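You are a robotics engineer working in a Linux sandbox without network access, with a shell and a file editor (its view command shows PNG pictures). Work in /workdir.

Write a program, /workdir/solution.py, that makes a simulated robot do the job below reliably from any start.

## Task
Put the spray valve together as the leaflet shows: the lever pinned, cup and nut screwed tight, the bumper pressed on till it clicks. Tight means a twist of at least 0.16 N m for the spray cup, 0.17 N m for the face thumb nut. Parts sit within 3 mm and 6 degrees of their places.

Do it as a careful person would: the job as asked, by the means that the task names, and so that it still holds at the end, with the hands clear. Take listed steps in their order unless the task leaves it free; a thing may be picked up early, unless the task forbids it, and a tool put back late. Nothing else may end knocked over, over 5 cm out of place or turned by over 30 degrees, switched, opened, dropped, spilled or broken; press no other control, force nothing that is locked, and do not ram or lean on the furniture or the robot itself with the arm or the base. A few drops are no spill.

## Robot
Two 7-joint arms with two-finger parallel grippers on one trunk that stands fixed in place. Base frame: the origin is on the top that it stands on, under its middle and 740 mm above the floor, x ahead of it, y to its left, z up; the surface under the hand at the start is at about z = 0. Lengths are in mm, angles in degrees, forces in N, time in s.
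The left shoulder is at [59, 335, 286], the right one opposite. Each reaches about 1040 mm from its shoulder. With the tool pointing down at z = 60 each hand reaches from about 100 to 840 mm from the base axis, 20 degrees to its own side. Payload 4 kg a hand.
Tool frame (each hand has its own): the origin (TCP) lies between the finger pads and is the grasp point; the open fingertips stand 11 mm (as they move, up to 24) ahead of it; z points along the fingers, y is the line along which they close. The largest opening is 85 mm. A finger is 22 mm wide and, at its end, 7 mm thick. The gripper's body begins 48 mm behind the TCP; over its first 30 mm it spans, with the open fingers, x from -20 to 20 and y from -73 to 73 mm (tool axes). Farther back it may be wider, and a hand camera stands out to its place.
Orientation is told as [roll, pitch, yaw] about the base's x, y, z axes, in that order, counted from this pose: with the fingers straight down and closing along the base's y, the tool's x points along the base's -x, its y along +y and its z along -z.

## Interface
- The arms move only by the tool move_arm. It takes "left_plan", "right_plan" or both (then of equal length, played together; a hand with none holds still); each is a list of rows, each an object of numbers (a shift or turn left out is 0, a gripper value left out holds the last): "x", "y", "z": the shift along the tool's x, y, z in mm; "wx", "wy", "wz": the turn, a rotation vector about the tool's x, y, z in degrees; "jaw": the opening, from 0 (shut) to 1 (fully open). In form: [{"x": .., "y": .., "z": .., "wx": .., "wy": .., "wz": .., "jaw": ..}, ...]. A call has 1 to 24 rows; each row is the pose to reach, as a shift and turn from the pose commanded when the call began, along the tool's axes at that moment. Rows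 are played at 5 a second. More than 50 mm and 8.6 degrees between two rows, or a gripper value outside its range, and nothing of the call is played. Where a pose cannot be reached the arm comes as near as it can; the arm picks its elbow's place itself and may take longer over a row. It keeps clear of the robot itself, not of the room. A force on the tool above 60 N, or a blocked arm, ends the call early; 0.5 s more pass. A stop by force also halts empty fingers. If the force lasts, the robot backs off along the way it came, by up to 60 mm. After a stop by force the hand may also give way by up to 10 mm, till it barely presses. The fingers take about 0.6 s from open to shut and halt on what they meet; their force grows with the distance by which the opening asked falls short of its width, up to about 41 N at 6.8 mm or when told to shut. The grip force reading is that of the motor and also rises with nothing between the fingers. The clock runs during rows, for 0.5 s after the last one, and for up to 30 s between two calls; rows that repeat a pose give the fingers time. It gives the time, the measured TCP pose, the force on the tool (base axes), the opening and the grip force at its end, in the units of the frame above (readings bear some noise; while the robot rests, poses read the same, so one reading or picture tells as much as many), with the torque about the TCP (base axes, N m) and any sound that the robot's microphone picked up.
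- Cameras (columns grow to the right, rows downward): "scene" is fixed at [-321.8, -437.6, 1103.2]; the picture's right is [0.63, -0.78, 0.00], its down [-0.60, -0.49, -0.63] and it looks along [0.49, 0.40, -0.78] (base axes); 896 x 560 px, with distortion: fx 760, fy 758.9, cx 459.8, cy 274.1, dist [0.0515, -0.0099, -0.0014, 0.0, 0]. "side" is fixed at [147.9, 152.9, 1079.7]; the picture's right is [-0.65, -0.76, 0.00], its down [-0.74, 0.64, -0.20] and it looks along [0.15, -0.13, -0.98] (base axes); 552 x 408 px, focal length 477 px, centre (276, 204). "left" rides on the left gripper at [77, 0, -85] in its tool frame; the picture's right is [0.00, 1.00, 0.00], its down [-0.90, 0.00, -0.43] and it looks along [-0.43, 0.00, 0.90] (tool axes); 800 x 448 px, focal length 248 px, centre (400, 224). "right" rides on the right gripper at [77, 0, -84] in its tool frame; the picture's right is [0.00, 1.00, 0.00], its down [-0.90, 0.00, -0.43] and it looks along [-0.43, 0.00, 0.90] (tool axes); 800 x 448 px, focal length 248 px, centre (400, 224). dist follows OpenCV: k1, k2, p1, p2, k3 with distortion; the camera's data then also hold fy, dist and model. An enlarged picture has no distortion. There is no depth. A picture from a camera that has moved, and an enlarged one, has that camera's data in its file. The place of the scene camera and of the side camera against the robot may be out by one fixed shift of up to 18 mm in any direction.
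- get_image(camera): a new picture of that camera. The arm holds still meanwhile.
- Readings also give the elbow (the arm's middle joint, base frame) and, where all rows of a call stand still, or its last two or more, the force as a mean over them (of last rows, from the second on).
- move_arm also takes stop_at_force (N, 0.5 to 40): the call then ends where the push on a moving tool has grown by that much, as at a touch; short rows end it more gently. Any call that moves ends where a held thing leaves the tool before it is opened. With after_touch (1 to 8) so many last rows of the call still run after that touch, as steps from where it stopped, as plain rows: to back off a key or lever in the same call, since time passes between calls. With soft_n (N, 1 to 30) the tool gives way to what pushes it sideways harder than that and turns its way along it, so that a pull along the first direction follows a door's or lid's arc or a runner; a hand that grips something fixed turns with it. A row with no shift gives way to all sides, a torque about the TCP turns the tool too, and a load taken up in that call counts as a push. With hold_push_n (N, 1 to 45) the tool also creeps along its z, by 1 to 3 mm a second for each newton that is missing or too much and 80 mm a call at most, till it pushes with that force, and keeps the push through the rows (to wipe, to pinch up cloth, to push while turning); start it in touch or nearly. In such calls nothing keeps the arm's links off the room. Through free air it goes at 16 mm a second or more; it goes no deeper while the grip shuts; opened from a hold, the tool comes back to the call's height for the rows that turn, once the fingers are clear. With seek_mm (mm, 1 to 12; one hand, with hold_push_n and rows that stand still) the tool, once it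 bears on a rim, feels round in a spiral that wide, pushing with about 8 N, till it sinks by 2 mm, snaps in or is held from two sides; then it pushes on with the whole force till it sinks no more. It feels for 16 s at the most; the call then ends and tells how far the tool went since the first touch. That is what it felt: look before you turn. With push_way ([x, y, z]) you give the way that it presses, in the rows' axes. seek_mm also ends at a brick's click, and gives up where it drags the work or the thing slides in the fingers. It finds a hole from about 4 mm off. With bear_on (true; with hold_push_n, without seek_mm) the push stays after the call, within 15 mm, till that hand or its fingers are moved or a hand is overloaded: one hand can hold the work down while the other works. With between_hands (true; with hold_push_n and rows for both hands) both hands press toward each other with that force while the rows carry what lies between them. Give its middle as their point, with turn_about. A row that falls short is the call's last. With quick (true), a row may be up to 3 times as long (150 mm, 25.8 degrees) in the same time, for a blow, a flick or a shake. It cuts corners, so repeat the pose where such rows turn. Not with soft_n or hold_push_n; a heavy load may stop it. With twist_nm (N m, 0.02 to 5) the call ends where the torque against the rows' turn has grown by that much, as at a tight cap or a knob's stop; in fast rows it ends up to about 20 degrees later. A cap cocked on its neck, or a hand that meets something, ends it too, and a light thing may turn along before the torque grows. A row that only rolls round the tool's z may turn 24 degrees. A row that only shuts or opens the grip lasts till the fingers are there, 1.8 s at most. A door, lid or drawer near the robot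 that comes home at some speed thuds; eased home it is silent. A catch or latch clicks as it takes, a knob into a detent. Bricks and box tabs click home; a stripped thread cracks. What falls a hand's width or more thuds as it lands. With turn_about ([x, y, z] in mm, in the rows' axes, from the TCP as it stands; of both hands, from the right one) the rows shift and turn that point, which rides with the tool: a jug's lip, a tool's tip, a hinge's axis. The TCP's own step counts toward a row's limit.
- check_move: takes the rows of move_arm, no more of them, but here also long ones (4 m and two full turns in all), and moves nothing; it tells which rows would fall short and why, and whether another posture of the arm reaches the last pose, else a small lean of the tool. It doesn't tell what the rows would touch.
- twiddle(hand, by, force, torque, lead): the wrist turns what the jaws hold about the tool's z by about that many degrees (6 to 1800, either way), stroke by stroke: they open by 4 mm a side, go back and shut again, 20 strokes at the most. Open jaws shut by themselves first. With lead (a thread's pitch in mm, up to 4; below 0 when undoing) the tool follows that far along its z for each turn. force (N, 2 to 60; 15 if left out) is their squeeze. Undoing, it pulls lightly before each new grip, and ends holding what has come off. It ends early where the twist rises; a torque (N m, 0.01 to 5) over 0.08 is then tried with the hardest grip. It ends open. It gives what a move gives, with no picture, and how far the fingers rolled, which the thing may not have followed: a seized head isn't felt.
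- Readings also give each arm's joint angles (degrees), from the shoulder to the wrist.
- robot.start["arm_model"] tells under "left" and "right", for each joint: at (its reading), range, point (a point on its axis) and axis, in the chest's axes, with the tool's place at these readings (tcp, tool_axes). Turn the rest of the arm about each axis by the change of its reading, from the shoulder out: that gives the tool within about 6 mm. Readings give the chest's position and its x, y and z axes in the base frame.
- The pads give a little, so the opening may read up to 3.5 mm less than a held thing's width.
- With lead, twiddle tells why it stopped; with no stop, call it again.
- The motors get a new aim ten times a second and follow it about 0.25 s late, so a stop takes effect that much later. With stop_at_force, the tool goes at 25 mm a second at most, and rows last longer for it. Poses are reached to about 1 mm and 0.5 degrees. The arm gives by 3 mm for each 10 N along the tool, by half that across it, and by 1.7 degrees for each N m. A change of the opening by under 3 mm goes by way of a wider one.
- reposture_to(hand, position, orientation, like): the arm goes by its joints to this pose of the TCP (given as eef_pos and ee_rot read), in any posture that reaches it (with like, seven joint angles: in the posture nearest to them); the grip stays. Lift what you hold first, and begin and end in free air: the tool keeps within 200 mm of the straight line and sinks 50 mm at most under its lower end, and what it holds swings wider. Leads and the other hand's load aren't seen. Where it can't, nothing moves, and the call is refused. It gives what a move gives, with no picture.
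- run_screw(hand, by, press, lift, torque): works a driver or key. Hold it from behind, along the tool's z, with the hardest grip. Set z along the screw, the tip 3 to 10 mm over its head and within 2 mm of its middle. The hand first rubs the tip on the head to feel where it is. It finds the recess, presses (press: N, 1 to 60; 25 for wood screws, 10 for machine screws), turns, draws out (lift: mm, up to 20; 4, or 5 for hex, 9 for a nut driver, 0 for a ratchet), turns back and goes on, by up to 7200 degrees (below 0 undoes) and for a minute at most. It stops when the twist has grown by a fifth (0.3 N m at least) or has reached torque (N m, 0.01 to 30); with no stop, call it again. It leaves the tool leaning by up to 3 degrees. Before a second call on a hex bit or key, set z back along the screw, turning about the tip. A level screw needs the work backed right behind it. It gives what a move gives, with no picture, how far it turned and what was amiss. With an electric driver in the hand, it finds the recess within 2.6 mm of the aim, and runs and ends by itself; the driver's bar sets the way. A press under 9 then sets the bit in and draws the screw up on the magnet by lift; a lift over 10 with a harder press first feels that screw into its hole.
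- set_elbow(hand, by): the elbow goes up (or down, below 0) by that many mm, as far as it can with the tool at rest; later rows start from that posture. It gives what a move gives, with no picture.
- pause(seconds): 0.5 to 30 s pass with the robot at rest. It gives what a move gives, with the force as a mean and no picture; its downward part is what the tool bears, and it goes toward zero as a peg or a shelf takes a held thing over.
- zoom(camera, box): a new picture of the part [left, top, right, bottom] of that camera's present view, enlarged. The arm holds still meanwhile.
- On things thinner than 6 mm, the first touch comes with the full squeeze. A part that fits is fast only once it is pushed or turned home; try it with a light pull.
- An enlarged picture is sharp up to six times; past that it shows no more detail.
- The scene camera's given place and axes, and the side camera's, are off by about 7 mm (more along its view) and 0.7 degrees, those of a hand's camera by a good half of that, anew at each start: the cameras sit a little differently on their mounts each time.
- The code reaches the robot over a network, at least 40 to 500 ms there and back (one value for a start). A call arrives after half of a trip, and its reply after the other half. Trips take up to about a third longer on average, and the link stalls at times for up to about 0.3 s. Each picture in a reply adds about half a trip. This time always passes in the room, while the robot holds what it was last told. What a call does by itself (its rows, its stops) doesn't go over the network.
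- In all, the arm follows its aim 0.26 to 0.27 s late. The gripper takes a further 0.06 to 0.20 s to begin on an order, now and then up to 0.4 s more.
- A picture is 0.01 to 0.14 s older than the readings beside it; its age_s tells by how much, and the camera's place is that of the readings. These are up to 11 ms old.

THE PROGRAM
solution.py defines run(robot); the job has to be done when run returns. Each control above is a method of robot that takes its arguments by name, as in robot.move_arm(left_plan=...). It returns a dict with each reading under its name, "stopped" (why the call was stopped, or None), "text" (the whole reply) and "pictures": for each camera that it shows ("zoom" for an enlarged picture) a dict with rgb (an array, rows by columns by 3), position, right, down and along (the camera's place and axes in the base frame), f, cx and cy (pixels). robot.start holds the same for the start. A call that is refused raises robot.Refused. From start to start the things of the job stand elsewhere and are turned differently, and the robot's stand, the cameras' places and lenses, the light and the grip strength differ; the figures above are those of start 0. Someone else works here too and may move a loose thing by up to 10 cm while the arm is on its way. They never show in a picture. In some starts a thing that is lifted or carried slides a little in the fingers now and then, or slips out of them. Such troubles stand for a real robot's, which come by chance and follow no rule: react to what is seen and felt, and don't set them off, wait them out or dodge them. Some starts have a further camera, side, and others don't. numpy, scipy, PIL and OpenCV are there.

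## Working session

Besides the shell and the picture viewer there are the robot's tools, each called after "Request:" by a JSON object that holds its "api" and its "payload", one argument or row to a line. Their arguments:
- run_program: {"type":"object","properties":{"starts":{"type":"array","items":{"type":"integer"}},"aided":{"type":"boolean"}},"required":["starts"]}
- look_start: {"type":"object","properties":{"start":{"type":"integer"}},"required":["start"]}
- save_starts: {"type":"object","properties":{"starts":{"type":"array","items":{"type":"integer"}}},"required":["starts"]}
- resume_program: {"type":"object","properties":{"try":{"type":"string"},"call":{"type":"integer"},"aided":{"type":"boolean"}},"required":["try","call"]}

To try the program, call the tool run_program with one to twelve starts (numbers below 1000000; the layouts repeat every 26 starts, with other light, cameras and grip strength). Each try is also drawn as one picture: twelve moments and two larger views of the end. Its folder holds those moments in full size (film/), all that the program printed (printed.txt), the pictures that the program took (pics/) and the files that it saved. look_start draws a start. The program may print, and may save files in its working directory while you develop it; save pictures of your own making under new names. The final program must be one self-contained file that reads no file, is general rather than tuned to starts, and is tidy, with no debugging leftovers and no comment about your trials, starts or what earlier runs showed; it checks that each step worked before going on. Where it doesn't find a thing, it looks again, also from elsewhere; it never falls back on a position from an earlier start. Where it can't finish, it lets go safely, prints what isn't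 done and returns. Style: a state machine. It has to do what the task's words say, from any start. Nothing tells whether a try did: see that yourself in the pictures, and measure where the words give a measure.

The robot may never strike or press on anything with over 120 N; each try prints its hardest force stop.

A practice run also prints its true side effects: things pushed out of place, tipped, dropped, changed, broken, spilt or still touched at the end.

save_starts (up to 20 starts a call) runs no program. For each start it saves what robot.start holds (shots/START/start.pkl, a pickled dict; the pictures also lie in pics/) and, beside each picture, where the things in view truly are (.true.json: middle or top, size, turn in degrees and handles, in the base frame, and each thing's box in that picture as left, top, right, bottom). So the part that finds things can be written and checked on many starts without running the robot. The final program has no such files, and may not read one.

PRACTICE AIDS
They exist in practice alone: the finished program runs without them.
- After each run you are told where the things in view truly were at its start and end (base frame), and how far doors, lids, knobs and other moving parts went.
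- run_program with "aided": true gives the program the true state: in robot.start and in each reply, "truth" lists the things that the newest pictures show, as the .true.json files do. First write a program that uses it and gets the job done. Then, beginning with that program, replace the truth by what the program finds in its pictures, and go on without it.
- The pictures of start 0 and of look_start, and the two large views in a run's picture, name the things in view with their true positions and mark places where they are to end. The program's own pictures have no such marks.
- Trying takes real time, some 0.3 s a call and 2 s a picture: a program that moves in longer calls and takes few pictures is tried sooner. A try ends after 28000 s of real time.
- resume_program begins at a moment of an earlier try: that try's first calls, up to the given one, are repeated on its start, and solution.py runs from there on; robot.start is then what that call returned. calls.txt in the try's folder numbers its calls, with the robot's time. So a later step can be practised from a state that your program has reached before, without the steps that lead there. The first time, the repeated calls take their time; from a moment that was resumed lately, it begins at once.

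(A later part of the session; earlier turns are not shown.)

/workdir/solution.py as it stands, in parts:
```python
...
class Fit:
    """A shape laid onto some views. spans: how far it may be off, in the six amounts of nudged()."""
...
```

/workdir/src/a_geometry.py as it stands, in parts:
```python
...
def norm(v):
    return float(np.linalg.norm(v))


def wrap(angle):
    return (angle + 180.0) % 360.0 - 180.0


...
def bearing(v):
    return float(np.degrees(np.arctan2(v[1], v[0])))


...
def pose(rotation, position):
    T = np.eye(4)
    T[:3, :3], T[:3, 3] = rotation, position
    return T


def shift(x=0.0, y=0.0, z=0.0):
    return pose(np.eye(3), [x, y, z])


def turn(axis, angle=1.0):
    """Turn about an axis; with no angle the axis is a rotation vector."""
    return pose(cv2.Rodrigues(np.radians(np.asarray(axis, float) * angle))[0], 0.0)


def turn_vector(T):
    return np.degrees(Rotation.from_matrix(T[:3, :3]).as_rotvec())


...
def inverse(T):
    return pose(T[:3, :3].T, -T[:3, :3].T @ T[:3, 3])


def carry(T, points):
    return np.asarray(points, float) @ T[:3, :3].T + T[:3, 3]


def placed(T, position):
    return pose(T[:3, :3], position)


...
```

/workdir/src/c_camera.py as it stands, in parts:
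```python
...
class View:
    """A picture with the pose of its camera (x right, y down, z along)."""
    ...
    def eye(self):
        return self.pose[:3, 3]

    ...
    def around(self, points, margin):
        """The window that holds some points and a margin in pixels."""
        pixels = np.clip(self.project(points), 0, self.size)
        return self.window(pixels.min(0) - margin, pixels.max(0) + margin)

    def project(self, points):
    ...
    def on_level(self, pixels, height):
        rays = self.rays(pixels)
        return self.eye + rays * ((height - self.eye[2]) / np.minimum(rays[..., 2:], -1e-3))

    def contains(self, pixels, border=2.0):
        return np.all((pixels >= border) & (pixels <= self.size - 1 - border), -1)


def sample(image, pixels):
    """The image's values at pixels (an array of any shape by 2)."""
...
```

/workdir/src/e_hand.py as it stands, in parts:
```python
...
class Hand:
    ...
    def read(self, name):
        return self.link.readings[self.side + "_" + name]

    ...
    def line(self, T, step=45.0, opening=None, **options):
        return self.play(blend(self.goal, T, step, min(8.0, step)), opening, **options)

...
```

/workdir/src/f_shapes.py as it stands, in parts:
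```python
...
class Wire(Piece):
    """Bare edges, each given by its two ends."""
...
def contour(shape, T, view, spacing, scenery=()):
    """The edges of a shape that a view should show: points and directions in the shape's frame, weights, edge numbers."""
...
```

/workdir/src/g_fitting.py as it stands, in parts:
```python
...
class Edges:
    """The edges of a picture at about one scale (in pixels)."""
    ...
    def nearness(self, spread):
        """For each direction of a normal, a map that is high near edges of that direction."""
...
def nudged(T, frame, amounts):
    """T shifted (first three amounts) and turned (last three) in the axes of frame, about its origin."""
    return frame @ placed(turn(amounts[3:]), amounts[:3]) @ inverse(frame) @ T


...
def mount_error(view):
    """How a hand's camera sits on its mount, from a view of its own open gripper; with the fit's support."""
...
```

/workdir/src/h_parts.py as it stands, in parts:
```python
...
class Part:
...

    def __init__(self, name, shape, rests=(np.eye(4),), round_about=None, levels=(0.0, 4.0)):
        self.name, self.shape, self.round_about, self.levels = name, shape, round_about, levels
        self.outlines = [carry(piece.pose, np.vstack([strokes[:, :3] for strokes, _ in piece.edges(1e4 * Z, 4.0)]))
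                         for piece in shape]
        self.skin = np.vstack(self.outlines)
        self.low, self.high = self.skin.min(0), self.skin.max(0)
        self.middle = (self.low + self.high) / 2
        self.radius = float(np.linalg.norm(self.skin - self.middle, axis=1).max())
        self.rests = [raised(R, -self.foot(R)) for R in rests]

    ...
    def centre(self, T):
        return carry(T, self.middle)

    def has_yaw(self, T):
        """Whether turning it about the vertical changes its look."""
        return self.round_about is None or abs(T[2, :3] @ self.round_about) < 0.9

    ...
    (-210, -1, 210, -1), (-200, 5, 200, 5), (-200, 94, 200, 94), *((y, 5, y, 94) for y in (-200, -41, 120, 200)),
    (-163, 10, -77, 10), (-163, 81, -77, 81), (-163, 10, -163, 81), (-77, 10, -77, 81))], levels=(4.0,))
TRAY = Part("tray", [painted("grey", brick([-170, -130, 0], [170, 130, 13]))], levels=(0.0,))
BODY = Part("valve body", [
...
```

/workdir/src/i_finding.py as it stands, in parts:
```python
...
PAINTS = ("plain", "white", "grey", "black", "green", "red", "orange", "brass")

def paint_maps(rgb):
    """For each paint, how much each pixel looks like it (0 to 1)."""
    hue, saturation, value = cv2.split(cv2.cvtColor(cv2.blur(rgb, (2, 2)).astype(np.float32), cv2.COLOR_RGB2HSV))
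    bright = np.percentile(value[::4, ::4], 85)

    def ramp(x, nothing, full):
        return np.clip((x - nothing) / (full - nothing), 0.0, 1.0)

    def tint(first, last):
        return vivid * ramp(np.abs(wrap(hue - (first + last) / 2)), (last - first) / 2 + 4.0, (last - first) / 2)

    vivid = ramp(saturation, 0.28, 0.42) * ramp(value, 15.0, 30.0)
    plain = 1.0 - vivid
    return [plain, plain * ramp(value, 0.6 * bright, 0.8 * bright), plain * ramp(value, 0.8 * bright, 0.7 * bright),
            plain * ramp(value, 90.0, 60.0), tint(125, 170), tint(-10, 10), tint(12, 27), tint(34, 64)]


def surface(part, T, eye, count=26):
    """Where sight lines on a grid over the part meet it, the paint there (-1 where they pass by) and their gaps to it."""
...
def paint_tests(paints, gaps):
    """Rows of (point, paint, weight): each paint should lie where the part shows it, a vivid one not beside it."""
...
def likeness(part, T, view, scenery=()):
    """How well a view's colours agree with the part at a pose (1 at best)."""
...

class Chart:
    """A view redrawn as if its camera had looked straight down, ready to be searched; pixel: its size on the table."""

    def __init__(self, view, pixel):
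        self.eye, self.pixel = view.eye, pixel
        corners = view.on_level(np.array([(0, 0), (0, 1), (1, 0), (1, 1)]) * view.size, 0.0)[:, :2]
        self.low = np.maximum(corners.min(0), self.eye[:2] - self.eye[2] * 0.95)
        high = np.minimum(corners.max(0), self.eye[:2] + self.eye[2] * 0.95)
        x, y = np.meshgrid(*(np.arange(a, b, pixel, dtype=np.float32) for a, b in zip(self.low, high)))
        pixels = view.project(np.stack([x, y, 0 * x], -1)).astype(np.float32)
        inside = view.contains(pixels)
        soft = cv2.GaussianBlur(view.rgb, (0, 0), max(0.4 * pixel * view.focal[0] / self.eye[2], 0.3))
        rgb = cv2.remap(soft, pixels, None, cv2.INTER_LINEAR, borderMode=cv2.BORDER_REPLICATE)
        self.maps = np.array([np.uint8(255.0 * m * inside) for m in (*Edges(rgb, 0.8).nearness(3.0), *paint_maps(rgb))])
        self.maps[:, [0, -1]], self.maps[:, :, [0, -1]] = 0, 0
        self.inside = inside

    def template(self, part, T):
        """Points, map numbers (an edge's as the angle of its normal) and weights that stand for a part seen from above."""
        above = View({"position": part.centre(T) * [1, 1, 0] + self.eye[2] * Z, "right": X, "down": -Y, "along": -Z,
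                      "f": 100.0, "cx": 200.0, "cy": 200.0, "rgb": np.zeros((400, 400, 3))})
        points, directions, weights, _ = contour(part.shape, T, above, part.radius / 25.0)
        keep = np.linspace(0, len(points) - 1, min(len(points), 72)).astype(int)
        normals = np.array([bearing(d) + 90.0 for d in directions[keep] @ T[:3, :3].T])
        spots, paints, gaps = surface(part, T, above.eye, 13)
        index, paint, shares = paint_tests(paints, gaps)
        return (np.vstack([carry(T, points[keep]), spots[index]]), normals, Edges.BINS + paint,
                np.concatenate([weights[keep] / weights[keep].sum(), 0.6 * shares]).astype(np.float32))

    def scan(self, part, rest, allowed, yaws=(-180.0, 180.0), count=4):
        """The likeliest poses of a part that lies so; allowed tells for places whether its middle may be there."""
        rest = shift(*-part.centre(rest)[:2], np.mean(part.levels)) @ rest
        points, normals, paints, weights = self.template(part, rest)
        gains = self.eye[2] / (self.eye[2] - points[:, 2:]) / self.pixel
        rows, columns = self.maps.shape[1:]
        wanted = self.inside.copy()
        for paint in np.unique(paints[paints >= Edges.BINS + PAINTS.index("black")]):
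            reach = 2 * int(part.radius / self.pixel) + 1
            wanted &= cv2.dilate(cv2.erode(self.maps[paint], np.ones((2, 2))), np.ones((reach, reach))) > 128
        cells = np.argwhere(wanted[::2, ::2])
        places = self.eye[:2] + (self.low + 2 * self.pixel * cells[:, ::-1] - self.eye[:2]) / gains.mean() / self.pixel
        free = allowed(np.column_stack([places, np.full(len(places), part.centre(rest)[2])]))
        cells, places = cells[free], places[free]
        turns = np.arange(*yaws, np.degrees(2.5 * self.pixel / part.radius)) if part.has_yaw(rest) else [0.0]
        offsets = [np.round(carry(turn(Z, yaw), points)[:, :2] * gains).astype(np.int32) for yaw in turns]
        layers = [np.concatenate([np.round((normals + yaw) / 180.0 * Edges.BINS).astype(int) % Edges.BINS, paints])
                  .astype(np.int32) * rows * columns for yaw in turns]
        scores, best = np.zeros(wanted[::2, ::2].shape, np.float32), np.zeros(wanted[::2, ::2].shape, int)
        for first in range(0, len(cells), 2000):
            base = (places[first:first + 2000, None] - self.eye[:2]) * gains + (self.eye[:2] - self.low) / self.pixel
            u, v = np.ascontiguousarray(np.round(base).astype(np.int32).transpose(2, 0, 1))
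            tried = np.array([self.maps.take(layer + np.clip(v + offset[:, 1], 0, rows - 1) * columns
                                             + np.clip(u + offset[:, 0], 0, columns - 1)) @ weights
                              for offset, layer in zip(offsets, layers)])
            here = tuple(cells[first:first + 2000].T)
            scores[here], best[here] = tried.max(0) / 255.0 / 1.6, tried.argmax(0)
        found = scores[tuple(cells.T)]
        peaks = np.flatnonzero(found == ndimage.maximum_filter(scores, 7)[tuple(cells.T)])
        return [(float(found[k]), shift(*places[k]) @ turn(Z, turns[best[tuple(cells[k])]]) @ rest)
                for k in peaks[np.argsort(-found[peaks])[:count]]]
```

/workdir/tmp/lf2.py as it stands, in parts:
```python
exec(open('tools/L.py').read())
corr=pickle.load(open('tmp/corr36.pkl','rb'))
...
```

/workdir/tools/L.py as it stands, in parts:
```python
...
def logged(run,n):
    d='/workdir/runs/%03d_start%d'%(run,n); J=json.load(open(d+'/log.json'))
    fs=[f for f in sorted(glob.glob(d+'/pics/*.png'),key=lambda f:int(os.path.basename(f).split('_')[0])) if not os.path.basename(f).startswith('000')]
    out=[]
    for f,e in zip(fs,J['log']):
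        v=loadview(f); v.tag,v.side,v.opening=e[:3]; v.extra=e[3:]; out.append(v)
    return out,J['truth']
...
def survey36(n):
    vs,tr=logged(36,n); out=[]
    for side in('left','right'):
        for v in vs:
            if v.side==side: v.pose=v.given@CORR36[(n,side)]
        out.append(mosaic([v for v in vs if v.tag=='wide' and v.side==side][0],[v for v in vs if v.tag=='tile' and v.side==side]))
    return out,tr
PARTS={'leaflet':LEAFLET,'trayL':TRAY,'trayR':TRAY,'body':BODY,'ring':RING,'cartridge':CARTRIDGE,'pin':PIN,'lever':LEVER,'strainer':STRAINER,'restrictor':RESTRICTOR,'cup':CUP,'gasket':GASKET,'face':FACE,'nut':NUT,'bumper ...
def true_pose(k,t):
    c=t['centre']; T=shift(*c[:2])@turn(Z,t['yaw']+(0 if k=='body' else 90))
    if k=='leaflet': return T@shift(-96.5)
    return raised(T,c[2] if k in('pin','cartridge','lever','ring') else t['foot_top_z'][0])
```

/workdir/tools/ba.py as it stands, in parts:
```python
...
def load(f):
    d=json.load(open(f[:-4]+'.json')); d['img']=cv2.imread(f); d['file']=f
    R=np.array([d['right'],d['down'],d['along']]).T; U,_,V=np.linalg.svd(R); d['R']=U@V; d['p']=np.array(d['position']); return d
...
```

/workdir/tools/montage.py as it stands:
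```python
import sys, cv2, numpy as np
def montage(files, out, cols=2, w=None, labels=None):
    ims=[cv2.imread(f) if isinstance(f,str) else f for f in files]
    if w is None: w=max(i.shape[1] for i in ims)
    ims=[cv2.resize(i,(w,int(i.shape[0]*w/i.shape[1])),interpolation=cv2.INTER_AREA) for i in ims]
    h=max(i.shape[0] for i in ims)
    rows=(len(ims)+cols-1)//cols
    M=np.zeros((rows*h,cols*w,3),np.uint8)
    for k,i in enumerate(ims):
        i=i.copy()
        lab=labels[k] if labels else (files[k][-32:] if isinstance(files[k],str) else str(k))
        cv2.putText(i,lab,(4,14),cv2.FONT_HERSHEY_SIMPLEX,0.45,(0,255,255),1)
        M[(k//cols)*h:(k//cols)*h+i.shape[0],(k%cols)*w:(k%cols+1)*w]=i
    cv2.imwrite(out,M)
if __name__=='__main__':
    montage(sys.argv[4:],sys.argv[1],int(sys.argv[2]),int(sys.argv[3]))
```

```bash
cd /workdir; python - <<'E'
s=open('/workdir/src/i_finding.py').read()
s=s[:s.index("class Chart:")]+'''class Chart:
    """A view redrawn as if its camera had looked straight down, ready to be searched; pixel: its size on the table."""
    BORDER = 100

    def __init__(self, view, pixel):
        self.eye, self.pixel = view.eye, pixel
        corners = view.on_level(np.array([(0, 0), (0, 1), (1, 0), (1, 1)]) * view.size, 0.0)[:, :2]
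        self.low = np.maximum(corners.min(0), self.eye[:2] - self.eye[2] * 1.1)
        high = np.minimum(corners.max(0), self.eye[:2] + self.eye[2] * 1.1)
        x, y = np.meshgrid(*(np.arange(a, b, pixel, dtype=np.float32) for a, b in zip(self.low, high)))
        pixels = view.project(np.stack([x, y, 0 * x], -1)).astype(np.float32)
        self.inside = view.contains(pixels)
        soft = cv2.GaussianBlur(view.rgb, (0, 0), max(0.4 * pixel * view.focal[0] / self.eye[2], 0.3))
        rgb = cv2.remap(soft, pixels, None, cv2.INTER_LINEAR, borderMode=cv2.BORDER_REPLICATE)
        maps = (*Edges(rgb, 0.8).nearness(3.0), *paint_maps(rgb))
        self.maps = np.array([np.pad(np.uint8(255.0 * m * self.inside), self.BORDER) for m in maps])

    def template(self, part, T):
        """Points that stand for a part seen from above: on edges (with their normals), then on paints; their weights."""
        above = View({"position": part.centre(T) * [1, 1, 0] + self.eye[2] * Z, "right": X, "down": -Y, "along": -Z,
                      "f": 100.0, "cx": 200.0, "cy": 200.0, "rgb": np.zeros((400, 400, 3))})
        points, directions, weights, _ = contour(part.shape, T, above, part.radius / 25.0)
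        keep = np.linspace(0, len(points) - 1, min(len(points), 72)).astype(int)
        normals = np.array([bearing(d) + 90.0 for d in directions[keep] @ T[:3, :3].T])
        spots, paints, gaps = surface(part, T, above.eye, 13)
        index, paint, shares = paint_tests(paints, gaps)
        weights = np.concatenate([weights[keep] / weights[keep].sum(), 0.6 * shares]) / 1.6 / 255.0
        return np.vstack([carry(T, points[keep]), spots[index]]), normals, Edges.BINS + paint, weights.astype(np.float32)

    def scan(self, part, rest, allowed, count=4):
        """The likeliest poses of a part that lies so, with scores; allowed tells of places whether it may be there."""
        rest = shift(*-part.centre(rest)[:2], np.mean(part.levels)) @ rest
        points, normals, paints, weights = self.template(part, rest)
        gains = self.eye[2] / (self.eye[2] - points[:, 2:]) / self.pixel
        wanted = self.inside.copy()
        for paint in np.unique(paints[paints >= Edges.BINS + PAINTS.index("black")]):
            found = cv2.erode(self.maps[paint], np.ones((2, 2)))[self.BORDER:-self.BORDER, self.BORDER:-self.BORDER]
            wanted &= cv2.dilate(found, np.ones((2 * int(part.radius / self.pixel) + 1,) * 2)) > 128
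        cells = np.argwhere(wanted[::2, ::2])
        places = self.eye[:2] + (self.low + 2 * self.pixel * cells[:, ::-1] - self.eye[:2]) / gains.mean() / self.pixel
        free = allowed(np.column_stack([places, np.full(len(places), part.centre(rest)[2])]))
        cells, places = cells[free], places[free]
        if not len(cells):
            return []
        yaws = np.arange(*part.yaws, np.degrees(2.5 * self.pixel / part.radius)) if part.has_yaw(rest) else [0.0]
        strides = np.array([1, self.maps.shape[2]])
        offsets = np.array([np.round(carry(turn(Z, yaw), points)[:, :2] * gains).astype(int) @ strides + self.maps[0].size
                            * np.concatenate([np.round((normals + yaw) / 180.0 * Edges.BINS).astype(int) % Edges.BINS, paints])
                            for yaw in yaws])

        def rate(batch, some):
            bases = (batch[:, None] - self.eye[:2]) * gains[some] + (self.eye[:2] - self.low) / self.pixel + self.BORDER
            bases = np.round(bases).astype(int) @ strides
            return np.stack([self.maps.take(bases + offset[some], mode="clip").astype(np.float32) @ weights[some]
                             for offset in offsets], 1)

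        rough = np.concatenate([rate(places[k:k + 2000], slice(0, None, 5)).max(1) for k in range(0, len(places), 2000)])
        shortlist = np.argsort(-rough)[:2500]
        scores, chosen = rate(places[shortlist], slice(None)), []
        for k in np.argsort(-scores.max(1))[:400]:
            T = shift(*places[shortlist[k]]) @ turn(Z, yaws[scores[k].argmax()]) @ rest
            if len(chosen) < count and all(norm(part.centre(T) - part.centre(U)) > 7.0 * self.pixel for _, U in chosen):
                chosen.append((float(scores[k].max()), T))
        return chosen


class Survey:
    """Some views of the table from above, in which parts are sought."""

    def __init__(self, views):
        self.views, self.charts = views, {}

    def candidates(self, part, rests, allowed, known):
        """Rows of (score, view, pose), the best first; known: parts with their poses, which hide what is behind them."""
        pixel = 0.8 if part.radius < 22.0 or part.round_about is Z else 1.6 if part.radius < 100.0 else 3.2
        found = []
        for view in self.views:
            if (view, pixel) not in self.charts:
                self.charts[view, pixel] = Chart(view, pixel)
            covered = np.zeros(view.size[::-1], np.uint8)
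            for other, T in known:
                for outline in other.hulls:
                    if other is part or carry(T, outline)[:, 2].max() > (20.0 if other.radius > 100.0 else 0.0):
                        cv2.fillConvexPoly(covered, cv2.convexHull(view.project(carry(T, outline)).astype(np.int32)), 1)

            def free(places):
                return allowed(places) & (sample(covered, view.project(places)) == 0)

            found += [(score, view, T) for rest in rests for score, T in self.charts[view, pixel].scan(part, rest, free)]
        return sorted(found, key=lambda row: -row[0]), pixel

    def find(self, part, allowed, known, rests=None):
        """The best sighting of a part as its merit and its pose."""
        best = 0.0, None
        found, pixel = self.candidates(part, rests or part.rests[:1], allowed, known)
        for score, view, T in found[:5]:
            if score < 0.8 * found[0][0]:
                break
            for yaw in (0.0, 180.0) if part.has_yaw(T) and np.ptp(part.yaws) > 180.0 else (0.0,):
                frame = shift(*part.centre(T))
                U = frame @ turn(Z, yaw) @ inverse(frame) @ T
                spans = [2 * pixel, 2 * pixel, np.ptp(part.levels) / 2, 0, 0, part.has_yaw(T) * 150.0 * pixel / part.radius]
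                window = view.around(carry(U, part.skin), 30)
                window.paints = [m for m in paint_maps(window.rgb, view.rgb)]
                fit = Fit(part.shape, U, [window], spans, frame, grain=max(0.6, 0.4 * pixel))
                merit = fit.support * likeness(part, fit.pose, window)
                if DEBUG is not None: DEBUG.append((score, fit.support, merit / max(fit.support, 1e-6), fit.pose))
                best = max(best, (merit, fit.pose), key=lambda row: row[0])
        return best
DEBUG = None
'''
s=s.replace('''def paint_maps(rgb):
    """For each paint, how much each pixel looks like it (0 to 1)."""''','''def paint_maps(rgb, whole=None):
    """For each paint, how much each pixel looks like it (0 to 1); whole: the picture that rgb is a piece of."""''')
s=s.replace("bright = np.percentile(value[::4, ::4], 85)","bright = np.percentile((rgb if whole is None else whole)[::6, ::6].max(2), 85)")
open('/workdir/src/i_finding.py','w').write(s)
s=open('/workdir/src/h_parts.py').read()
s=s.replace("round_about=None, levels=(0.0, 4.0)):\n        self.name, self.shape, self.round_about, self.levels = name, shape, round_about, levels","round_about=None, levels=(0.0, 4.0), yaws=(-180.0, 180.0)):\n        self.name, self.shape, self.round_about, self.levels, self.yaws = name, shape, round_about, levels, yaws")
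s=s.replace("        self.skin = np.vstack(self.outlines)\n","        self.skin, self.hulls = np.vstack(self.outlines), self.outlines\n")
s=s.replace("(-77, 10, -77, 81))], levels=(4.0,))","(-77, 10, -77, 81))], levels=(4.0,), yaws=(-12.0, 12.0))\nLEAFLET.hulls = [np.array([(x, y, z) for x, z in ((0, 0), (155, 270)) for y in (-210, 210)])]")
s=s.replace("[170, 130, 13]))], levels=(0.0,))","[170, 130, 13]))], levels=(0.0,), yaws=(-90.0, 90.0))")
open('/workdir/src/h_parts.py','w').write(s)
E
cat > tmp/d.py <<'E'
exec(open('tools/L.py').read())
ORDER='leaflet trayL trayR body ring lever bumper cup gasket face cartridge pin nut restrictor strainer'.split()
for n in map(int,sys.argv[1:]):
    ms,tr=survey36(n); S=Survey(ms); known=[]; t1=_time.time(); line=[]
    for k in ORDER:
        part=PARTS[k]; t0=_time.time(); DEBUG=[]
        m,T=S.find(part,lambda p:(np.abs(p[:,1])<680)&(p[:,0]<720),known)
        Ts=[true_pose(j,tr[j]) for j in([k] if k[:4]!='tray' else['trayL','trayR'])]
        err=lambda T:min(norm((T-U)[:2,3]) for U in Ts)
        if T is None: line.append(k+' NONE'); continue
        known.append((part,T))
        wrong=[d[1]*d[2] for d in DEBUG if err(d[3])>8 or (part.has_yaw(T) and k[:4]!='tray' and abs(wrap(bearing(d[3][:3,0])-bearing(Ts[0][:3,0])))>20)]
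        line.append('%s %.2f/%.2f %.0f%s'%(k[:5],m,max(wrong+[0]),err(T),'(%d)'%wrap(bearing(T[:3,0])-bearing(Ts[0][:3,0])) if part.has_yaw(T) and k[:4]!='tray' else ''))
    print(n,'%.0fs'%(_time.time()-t1),' | '.join(line),flush=True)
E
(python tmp/d.py 0 1 2 3 4 5 > tmp/o1 2>&1 &  python tmp/d.py 6 7 8 9 10 11 > tmp/o2 2>&1; wait); cat tmp/o1 tmp/o2
```

```text
0 25s leafl 0.43/0.35 3(0) | trayL 0.45/0.00 1 | trayR 0.40/0.00 3 | body 0.57/0.42 1(0) | ring 0.68/0.34 6 | lever 0.60/0.02 1(0) | bumpe 0.58/0.00 3 | cup 0.58/0.00 1 | gaske 0.72/0.00 5 | face 0.66/0.00 2 | cartr 0.51/0.08 3(0) | pin 0.43/0.20 4(0) | nut 0.69/0.00 2 | restr 0.62/0.00 0 | strai 0.35/0.00 1
1 24s leafl 0.67/0.52 4(0) | trayL 0.53/0.00 4 | trayR 0.39/0.00 4 | body 0.61/0.49 1(0) | ring 0.73/0.53 3 | lever 0.65/0.02 1(0) | bumpe 0.59/0.00 2 | cup 0.53/0.00 2 | gaske 0.71/0.00 2 | face 0.80/0.00 2 | cartr 0.61/0.25 4(0) | pin 0.40/0.36 6(0) | nut 0.72/0.00 2 | restr 0.72/0.00 0 | strai 0.36/0.00 0
2 16s leafl 0.67/0.50 2(0) | trayL 0.41/0.00 3 | trayR 0.40/0.00 3 | body 0.67/0.50 1(0) | ring 0.64/0.37 4 | lever 0.52/0.02 1(0) | bumpe 0.57/0.00 1 | cup 0.58/0.00 0 | gaske 0.81/0.00 1 | face 0.70/0.00 1 | cartr 0.55/0.28 1(0) | pin 0.43/0.36 1(0) | nut 0.68/0.00 1 | restr 0.80/0.00 3 | strai 0.07/0.07 212
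3 18s leafl 0.53/0.40 2(0) | trayL 0.46/0.00 3 | trayR 0.43/0.00 4 | body 0.53/0.43 0(0) | ring 0.70/0.00 5 | lever 0.66/0.21 1(0) | bumpe 0.53/0.00 1 | cup 0.62/0.00 2 | gaske 0.75/0.00 6 | face 0.79/0.00 1 | cartr 0.55/0.06 1(0) | pin 0.47/0.24 3(0) | nut 0.71/0.00 2 | restr 0.86/0.00 1 | strai 0.39/0.00 1
4 21s leafl 0.61/0.47 4(0) | trayL 0.47/0.00 1 | trayR 0.41/0.00 2 | body 0.65/0.51 1(0) | ring 0.60/0.00 4 | lever 0.65/0.01 2(0) | bumpe 0.63/0.00 1 | cup 0.53/0.21 2 | gaske 0.78/0.00 4 | face 0.72/0.00 1 | cartr 0.59/0.06 1(0) | pin 0.44/0.21 2(0) | nut 0.76/0.00 3 | restr 0.76/0.00 3 | strai 0.60/0.00 1
5 17s leafl 0.52/0.42 5(0) | trayL 0.54/0.00 4 | trayR 0.44/0.00 5 | body 0.55/0.42 2(0) | ring 0.75/0.46 5 | lever 0.56/0.03 3(0) | bumpe 0.65/0.00 4 | cup 0.44/0.00 3 | gaske 0.64/0.00 5 | face 0.64/0.00 2 | cartr 0.57/0.36 3(0) | pin 0.55/0.25 2(0) | nut 0.75/0.00 3 | restr 0.26/0.00 3 | strai 0.45/0.00 3
6 21s leafl 0.59/0.41 2(0) | trayL 0.58/0.00 1 | trayR 0.47/0.00 3 | body 0.62/0.42 0(0) | ring 0.66/0.00 3 | lever 0.57/0.04 1(0) | bumpe 0.56/0.00 1 | cup 0.27/0.00 1 | gaske 0.75/0.00 1 | face 0.65/0.00 1 | cartr 0.58/0.08 1(0) | pin 0.54/0.18 1(0) | nut 0.73/0.00 1 | restr 0.76/0.00 1 | strai 0.35/0.00 2
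Traceback (most recent call last):
  File "/workdir/tmp/d.py", line 8, in <module>
    Ts=[true_pose(j,tr[j]) for j in([k] if k[:4]!='tray' else['trayL','trayR'])]
                    ~~^^^
KeyError: 'trayL'
```

```bash
cd /workdir; python - <<'E'
import json,glob
for n in range(13):
    th={}
    for f in glob.glob('shots/%d/pics/*.true.json'%n):
        for t in json.load(open(f))['things']: th[(t['name'],tuple(t['centre']))]=t
    print(n,[(t['centre'],t['size'][2],t['yaw']) for (k,_),t in th.items() if 'tray' in k],[(k.split()[-1],t['centre']) for (k,_),t in th.items() if k.split()[-1] in('ring','lever')])
E
sed -i "s/for j in(\[k\] if k\[:4\]!='tray' else\['trayL','trayR'\])\]/for j in([k] if k[:4]!='tray' else['trayL','trayR']) if j in tr]/" tmp/d.py
(python tmp/d.py 7 8 9 > tmp/o1 2>&1 &  python tmp/d.py 10 11 > tmp/o2 2>&1; wait); cat tmp/o1 tmp/o2
```

```text
0 [([390.0, -135.0, 7.0], 14.0, -90.0), ([383.0, 459.0, 9.0], 18.0, -91.0)] [('ring', [414.0, 519.0, 15.0]), ('lever', [358.0, -79.0, 20.0])]
1 [([309.0, 195.0, 9.0], 18.0, -92.0), ([340.0, -385.0, 7.0], 14.0, -90.0)] [('ring', [341.0, 254.0, 15.0]), ('lever', [308.0, -329.0, 20.0])]
2 [([290.0, 355.0, 9.0], 18.0, -90.0), ([290.0, -235.0, 7.0], 14.0, -90.0)] [('ring', [320.0, 415.0, 15.0]), ('lever', [258.0, -179.0, 20.0])]
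3 [([390.0, -185.0, 7.0], 14.0, -90.0), ([369.0, 432.0, 9.0], 18.0, -97.0)] [('ring', [406.0, 488.0, 15.0]), ('lever', [358.0, -129.0, 20.0])]
4 [([341.0, -185.0, 7.0], 14.0, -90.0), ([305.0, 411.0, 9.0], 18.0, -92.0)] [('ring', [337.0, 470.0, 15.0]), ('lever', [308.0, -129.0, 20.0])]
5 [([390.0, -335.0, 7.0], 14.0, -90.0), ([361.0, 295.0, 9.0], 18.0, -79.0)] [('ring', [379.0, 359.0, 15.0]), ('lever', [358.0, -279.0, 20.0])]
6 [([330.0, -218.0, 7.0], 14.0, -77.0), ([327.0, 393.0, 9.0], 18.0, -91.0)] [('ring', [358.0, 453.0, 15.0]), ('lever', [286.0, -172.0, 20.0])]
7 [([340.0, -335.0, 7.0], 14.0, -90.0)] [('ring', [349.0, 277.0, 15.0]), ('lever', [308.0, -279.0, 20.0])]
8 [([390.0, 255.0, 9.0], 18.0, -90.0), ([389.0, -362.0, 7.0], 14.0, -91.0)] [('ring', [420.0, 315.0, 15.0]), ('lever', [358.0, -306.0, 20.0])]
9 [([390.0, -285.0, 7.0], 14.0, -90.0), ([390.0, 305.0, 9.0], 18.0, -90.0)] [('ring', [420.0, 365.0, 15.0]), ('lever', [358.0, -229.0, 20.0])]
10 [([340.0, -185.0, 7.0], 14.0, -90.0), ([304.0, 395.0, 9.0], 18.0, -89.0)] [('ring', [333.0, 455.0, 15.0]), ('lever', [307.0, -129.0, 20.0])]
11 [([390.0, 355.0, 9.0], 18.0, -90.0), ([394.0, -217.0, 7.0], 14.0, -90.0)] [('ring', [420.0, 415.0, 15.0]), ('lever', [361.0, -161.0, 20.0])]
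12 [([390.0, -135.0, 7.0], 14.0, -90.0)] [('ring', [412.0, 562.0, 15.0]), ('lever', [357.0, -79.0, 20.0])]
7 24s leafl 0.60/0.46 2(0) | trayL 0.45/0.45 550 | trayR 0.39/0.00 2 | body 0.62/0.46 1(0) | ring 0.80/0.55 2 | lever 0.57/0.03 1(0) | bumpe 0.61/0.00 1 | cup 0.63/0.00 3 | gaske 0.70/0.00 3 | face 0.68/0.00 0 | cartr 0.60/0.29 3(0) | pin 0.49/0.22 0(0) | nut 0.73/0.00 2 | restr 0.77/0.00 2 | strai 0.52/0.00 0
8 24s leafl 0.44/0.40 7(0) | trayL 0.48/0.00 6 | trayR 0.47/0.00 5 | body 0.54/0.41 4(0) | ring 0.78/0.59 7 | lever 0.54/0.01 2(0) | bumpe 0.59/0.00 3 | cup 0.48/0.20 4 | gaske 0.67/0.00 2 | face 0.65/0.00 1 | cartr 0.56/0.34 5(0) | pin 0.53/0.07 4(0) | nut 0.69/0.00 4 | restr 0.79/0.00 6 | strai 0.37/0.00 4
9 16s leafl 0.53/0.41 1(0) | trayL 0.50/0.00 2 | trayR 0.48/0.00 5 | body 0.55/0.47 2(0) | ring 0.72/0.37 5 | lever 0.66/0.02 2(0) | bumpe 0.53/0.00 4 | cup 0.65/0.00 1 | gaske 0.67/0.00 2 | face 0.68/0.00 3 | cartr 0.56/0.31 2(0) | pin 0.40/0.16 3(0) | nut 0.64/0.00 2 | restr 0.59/0.00 2 | strai 0.35/0.00 2
10 23s leafl 0.58/0.46 6(0) | trayL 0.56/0.00 5 | trayR 0.41/0.00 6 | body 0.58/0.49 1(0) | ring 0.63/0.39 7 | lever 0.64/0.01 4(0) | bumpe 0.62/0.00 5 | cup 0.68/0.00 1 | gaske 0.78/0.00 1 | face 0.72/0.00 2 | cartr 0.60/0.05 4(0) | pin 0.50/0.24 4(0) | nut 0.73/0.00 1 | restr 0.82/0.00 3 | strai 0.57/0.00 4
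11 25s leafl 0.48/0.37 2(0) | trayL 0.51/0.00 2 | trayR 0.50/0.00 2 | body 0.55/0.41 1(0) | ring 0.70/0.00 4 | lever 0.63/0.03 2(0) | bumpe 0.58/0.00 1 | cup 0.50/0.00 1 | gaske 0.77/0.00 5 | face 0.69/0.00 1 | cartr 0.55/0.21 1(0) | pin 0.49/0.17 1(0) | nut 0.75/0.00 1 | restr 0.71/0.00 1 | strai 0.43/0.00 1
```

```bash
cd /workdir; cat > tmp/c2.py <<'E'
exec(open('tools/L.py').read())
G=[Wire([GRIPPER_EDGES, GRIPPER_EDGES * [1, -1, 1, 1, -1, 1]])]
for n in map(int,sys.argv[1:]):
    vs,_=logged(36,n)
    for side in('left','right'):
      out=[]
      for v in vs:
        if v.tag=='finger' and v.opening>80 and v.side==side:
            v.opening=None
            C,s=mount_error(v); T=v.given@inverse(C)@inverse(v.given)@v.tool; fr=placed(v.given,v.tool[:3,3])
            cs=[]
            for rx in(-.5,0,.5):
                U=nudged(T,fr,np.array([0,0,0,rx,0,0.]))
                for k in range(3):
                    f=Fit(G,U,[v],[1,1,2,.7,.7,.7],fr,grain=0.12); U=f.pose
                Cc=inverse(v.given)@v.tool@inverse(U)@v.given; cs.append('%.2f/%.2f(%.2f)'%(Cc[1,3],turn_vector(Cc)[0],f.support))
            out.append('%.2f/%.2f -> '%(C[1,3],turn_vector(C)[0])+' '.join(cs))
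      print(n,side,' || '.join(out))
E
(python tmp/c2.py 0 4 5 > tmp/o1 2>&1 &  python tmp/c2.py 8 9 10 > tmp/o2 2>&1; wait); cat tmp/o1 tmp/o2
```

```text
0 left 1.57/-0.03 -> 1.57/-0.03(0.93) 1.57/-0.03(0.93) 1.57/-0.03(0.93) || 1.54/-0.06 -> 1.54/-0.06(0.94) 1.54/-0.06(0.94) 1.54/-0.06(0.94)
Traceback (most recent call last):
  File "/workdir/tmp/c2.py", line 8, in <module>
    if v.tag=='finger' and v.opening>80 and v.side==side:
                           ^^^^^^^^^^^^
TypeError: '>' not supported between instances of 'NoneType' and 'int'
8 left -4.13/0.06 -> -4.12/0.06(0.96) -4.13/0.06(0.96) -4.12/0.06(0.96) || -5.00/-0.33 -> -5.01/-0.34(0.91) -5.01/-0.34(0.91) -5.01/-0.34(0.91)
Traceback (most recent call last):
  File "/workdir/tmp/c2.py", line 8, in <module>
    if v.tag=='finger' and v.opening>80 and v.side==side:
                           ^^^^^^^^^^^^
TypeError: '>' not supported between instances of 'NoneType' and 'int'
```

```bash
cd /workdir; cat > tmp/c.py <<'E'
exec(open('tools/L.py').read())
corr={}
for n in range(12):
    vs,_=logged(36,n); print(n,[v.opening for v in vs if v.tag=='finger' and v.opening>80])
    for v in vs[:2]:
        v.opening=None
        corr[(n,v.side)]=mount_error(v)[0]
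pickle.dump(corr,open('tmp/corr36.pkl','wb'))
E
python tmp/c.py;  (python tmp/d.py 5 8 > tmp/o1 2>&1 &  python tmp/d.py 10 9 > tmp/o2 2>&1; wait); cat tmp/o1 tmp/o2
```

```text
0 [85.3, 85.4, 85.2, 85.4]
1 [85.1, 85.4, 85.2, 85.2]
2 [84.9, 85.0, 85.1, 85.1]
3 [85.1, 84.9, 85.3, 84.8]
4 [85.0, 85.0, 85.3, 84.9]
5 [85.0, 85.3, 84.9, 84.9]
6 [85.2, 85.4, 85.4, 85.3]
7 [85.4, 84.9, 85.1, 85.4]
8 [85.4, 85.3, 84.7, 85.3]
9 [85.0, 85.5, 84.8, 85.4]
10 [85.0, 85.0, 84.7, 85.0]
11 [84.9, 85.1, 85.2, 85.6]
5 27s leafl 0.53/0.43 2(0) | trayL 0.51/0.00 2 | trayR 0.37/0.00 3 | body 0.59/0.43 0(0) | ring 0.74/0.00 4 | lever 0.60/0.02 1(0) | bumpe 0.65/0.00 2 | cup 0.43/0.00 2 | gaske 0.64/0.00 2 | face 0.64/0.00 0 | cartr 0.56/0.35 1(0) | pin 0.56/0.31 1(0) | nut 0.76/0.00 1 | restr 0.25/0.00 2 | strai 0.44/0.00 2
8 25s leafl 0.47/0.40 2(0) | trayL 0.48/0.00 5 | trayR 0.46/0.00 3 | body 0.56/0.43 1(0) | ring 0.77/0.59 4 | lever 0.53/0.01 3(0) | bumpe 0.58/0.00 1 | cup 0.47/0.22 3 | gaske 0.67/0.00 3 | face 0.65/0.00 1 | cartr 0.57/0.33 2(0) | pin 0.50/0.16 2(0) | nut 0.68/0.00 3 | restr 0.80/0.00 2 | strai 0.38/0.00 1
10 27s leafl 0.61/0.45 2(0) | trayL 0.51/0.00 2 | trayR 0.39/0.00 3 | body 0.58/0.49 0(0) | ring 0.63/0.00 4 | lever 0.63/0.01 3(0) | bumpe 0.62/0.00 2 | cup 0.68/0.00 1 | gaske 0.78/0.00 1 | face 0.72/0.00 1 | cartr 0.60/0.06 1(0) | pin 0.28/0.19 3(7) | nut 0.73/0.00 2 | restr 0.82/0.00 0 | strai 0.57/0.00 0
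9 25s leafl 0.53/0.41 2(0) | trayL 0.42/0.00 1 | trayR 0.39/0.00 2 | body 0.57/0.47 1(0) | ring 0.72/0.00 4 | lever 0.66/0.02 2(0) | bumpe 0.53/0.00 2 | cup 0.64/0.00 2 | gaske 0.67/0.00 2 | face 0.69/0.00 2 | cartr 0.56/0.30 2(0) | pin 0.41/0.28 1(0) | nut 0.64/0.00 2 | restr 0.60/0.00 1 | strai 0.35/0.00 2
```

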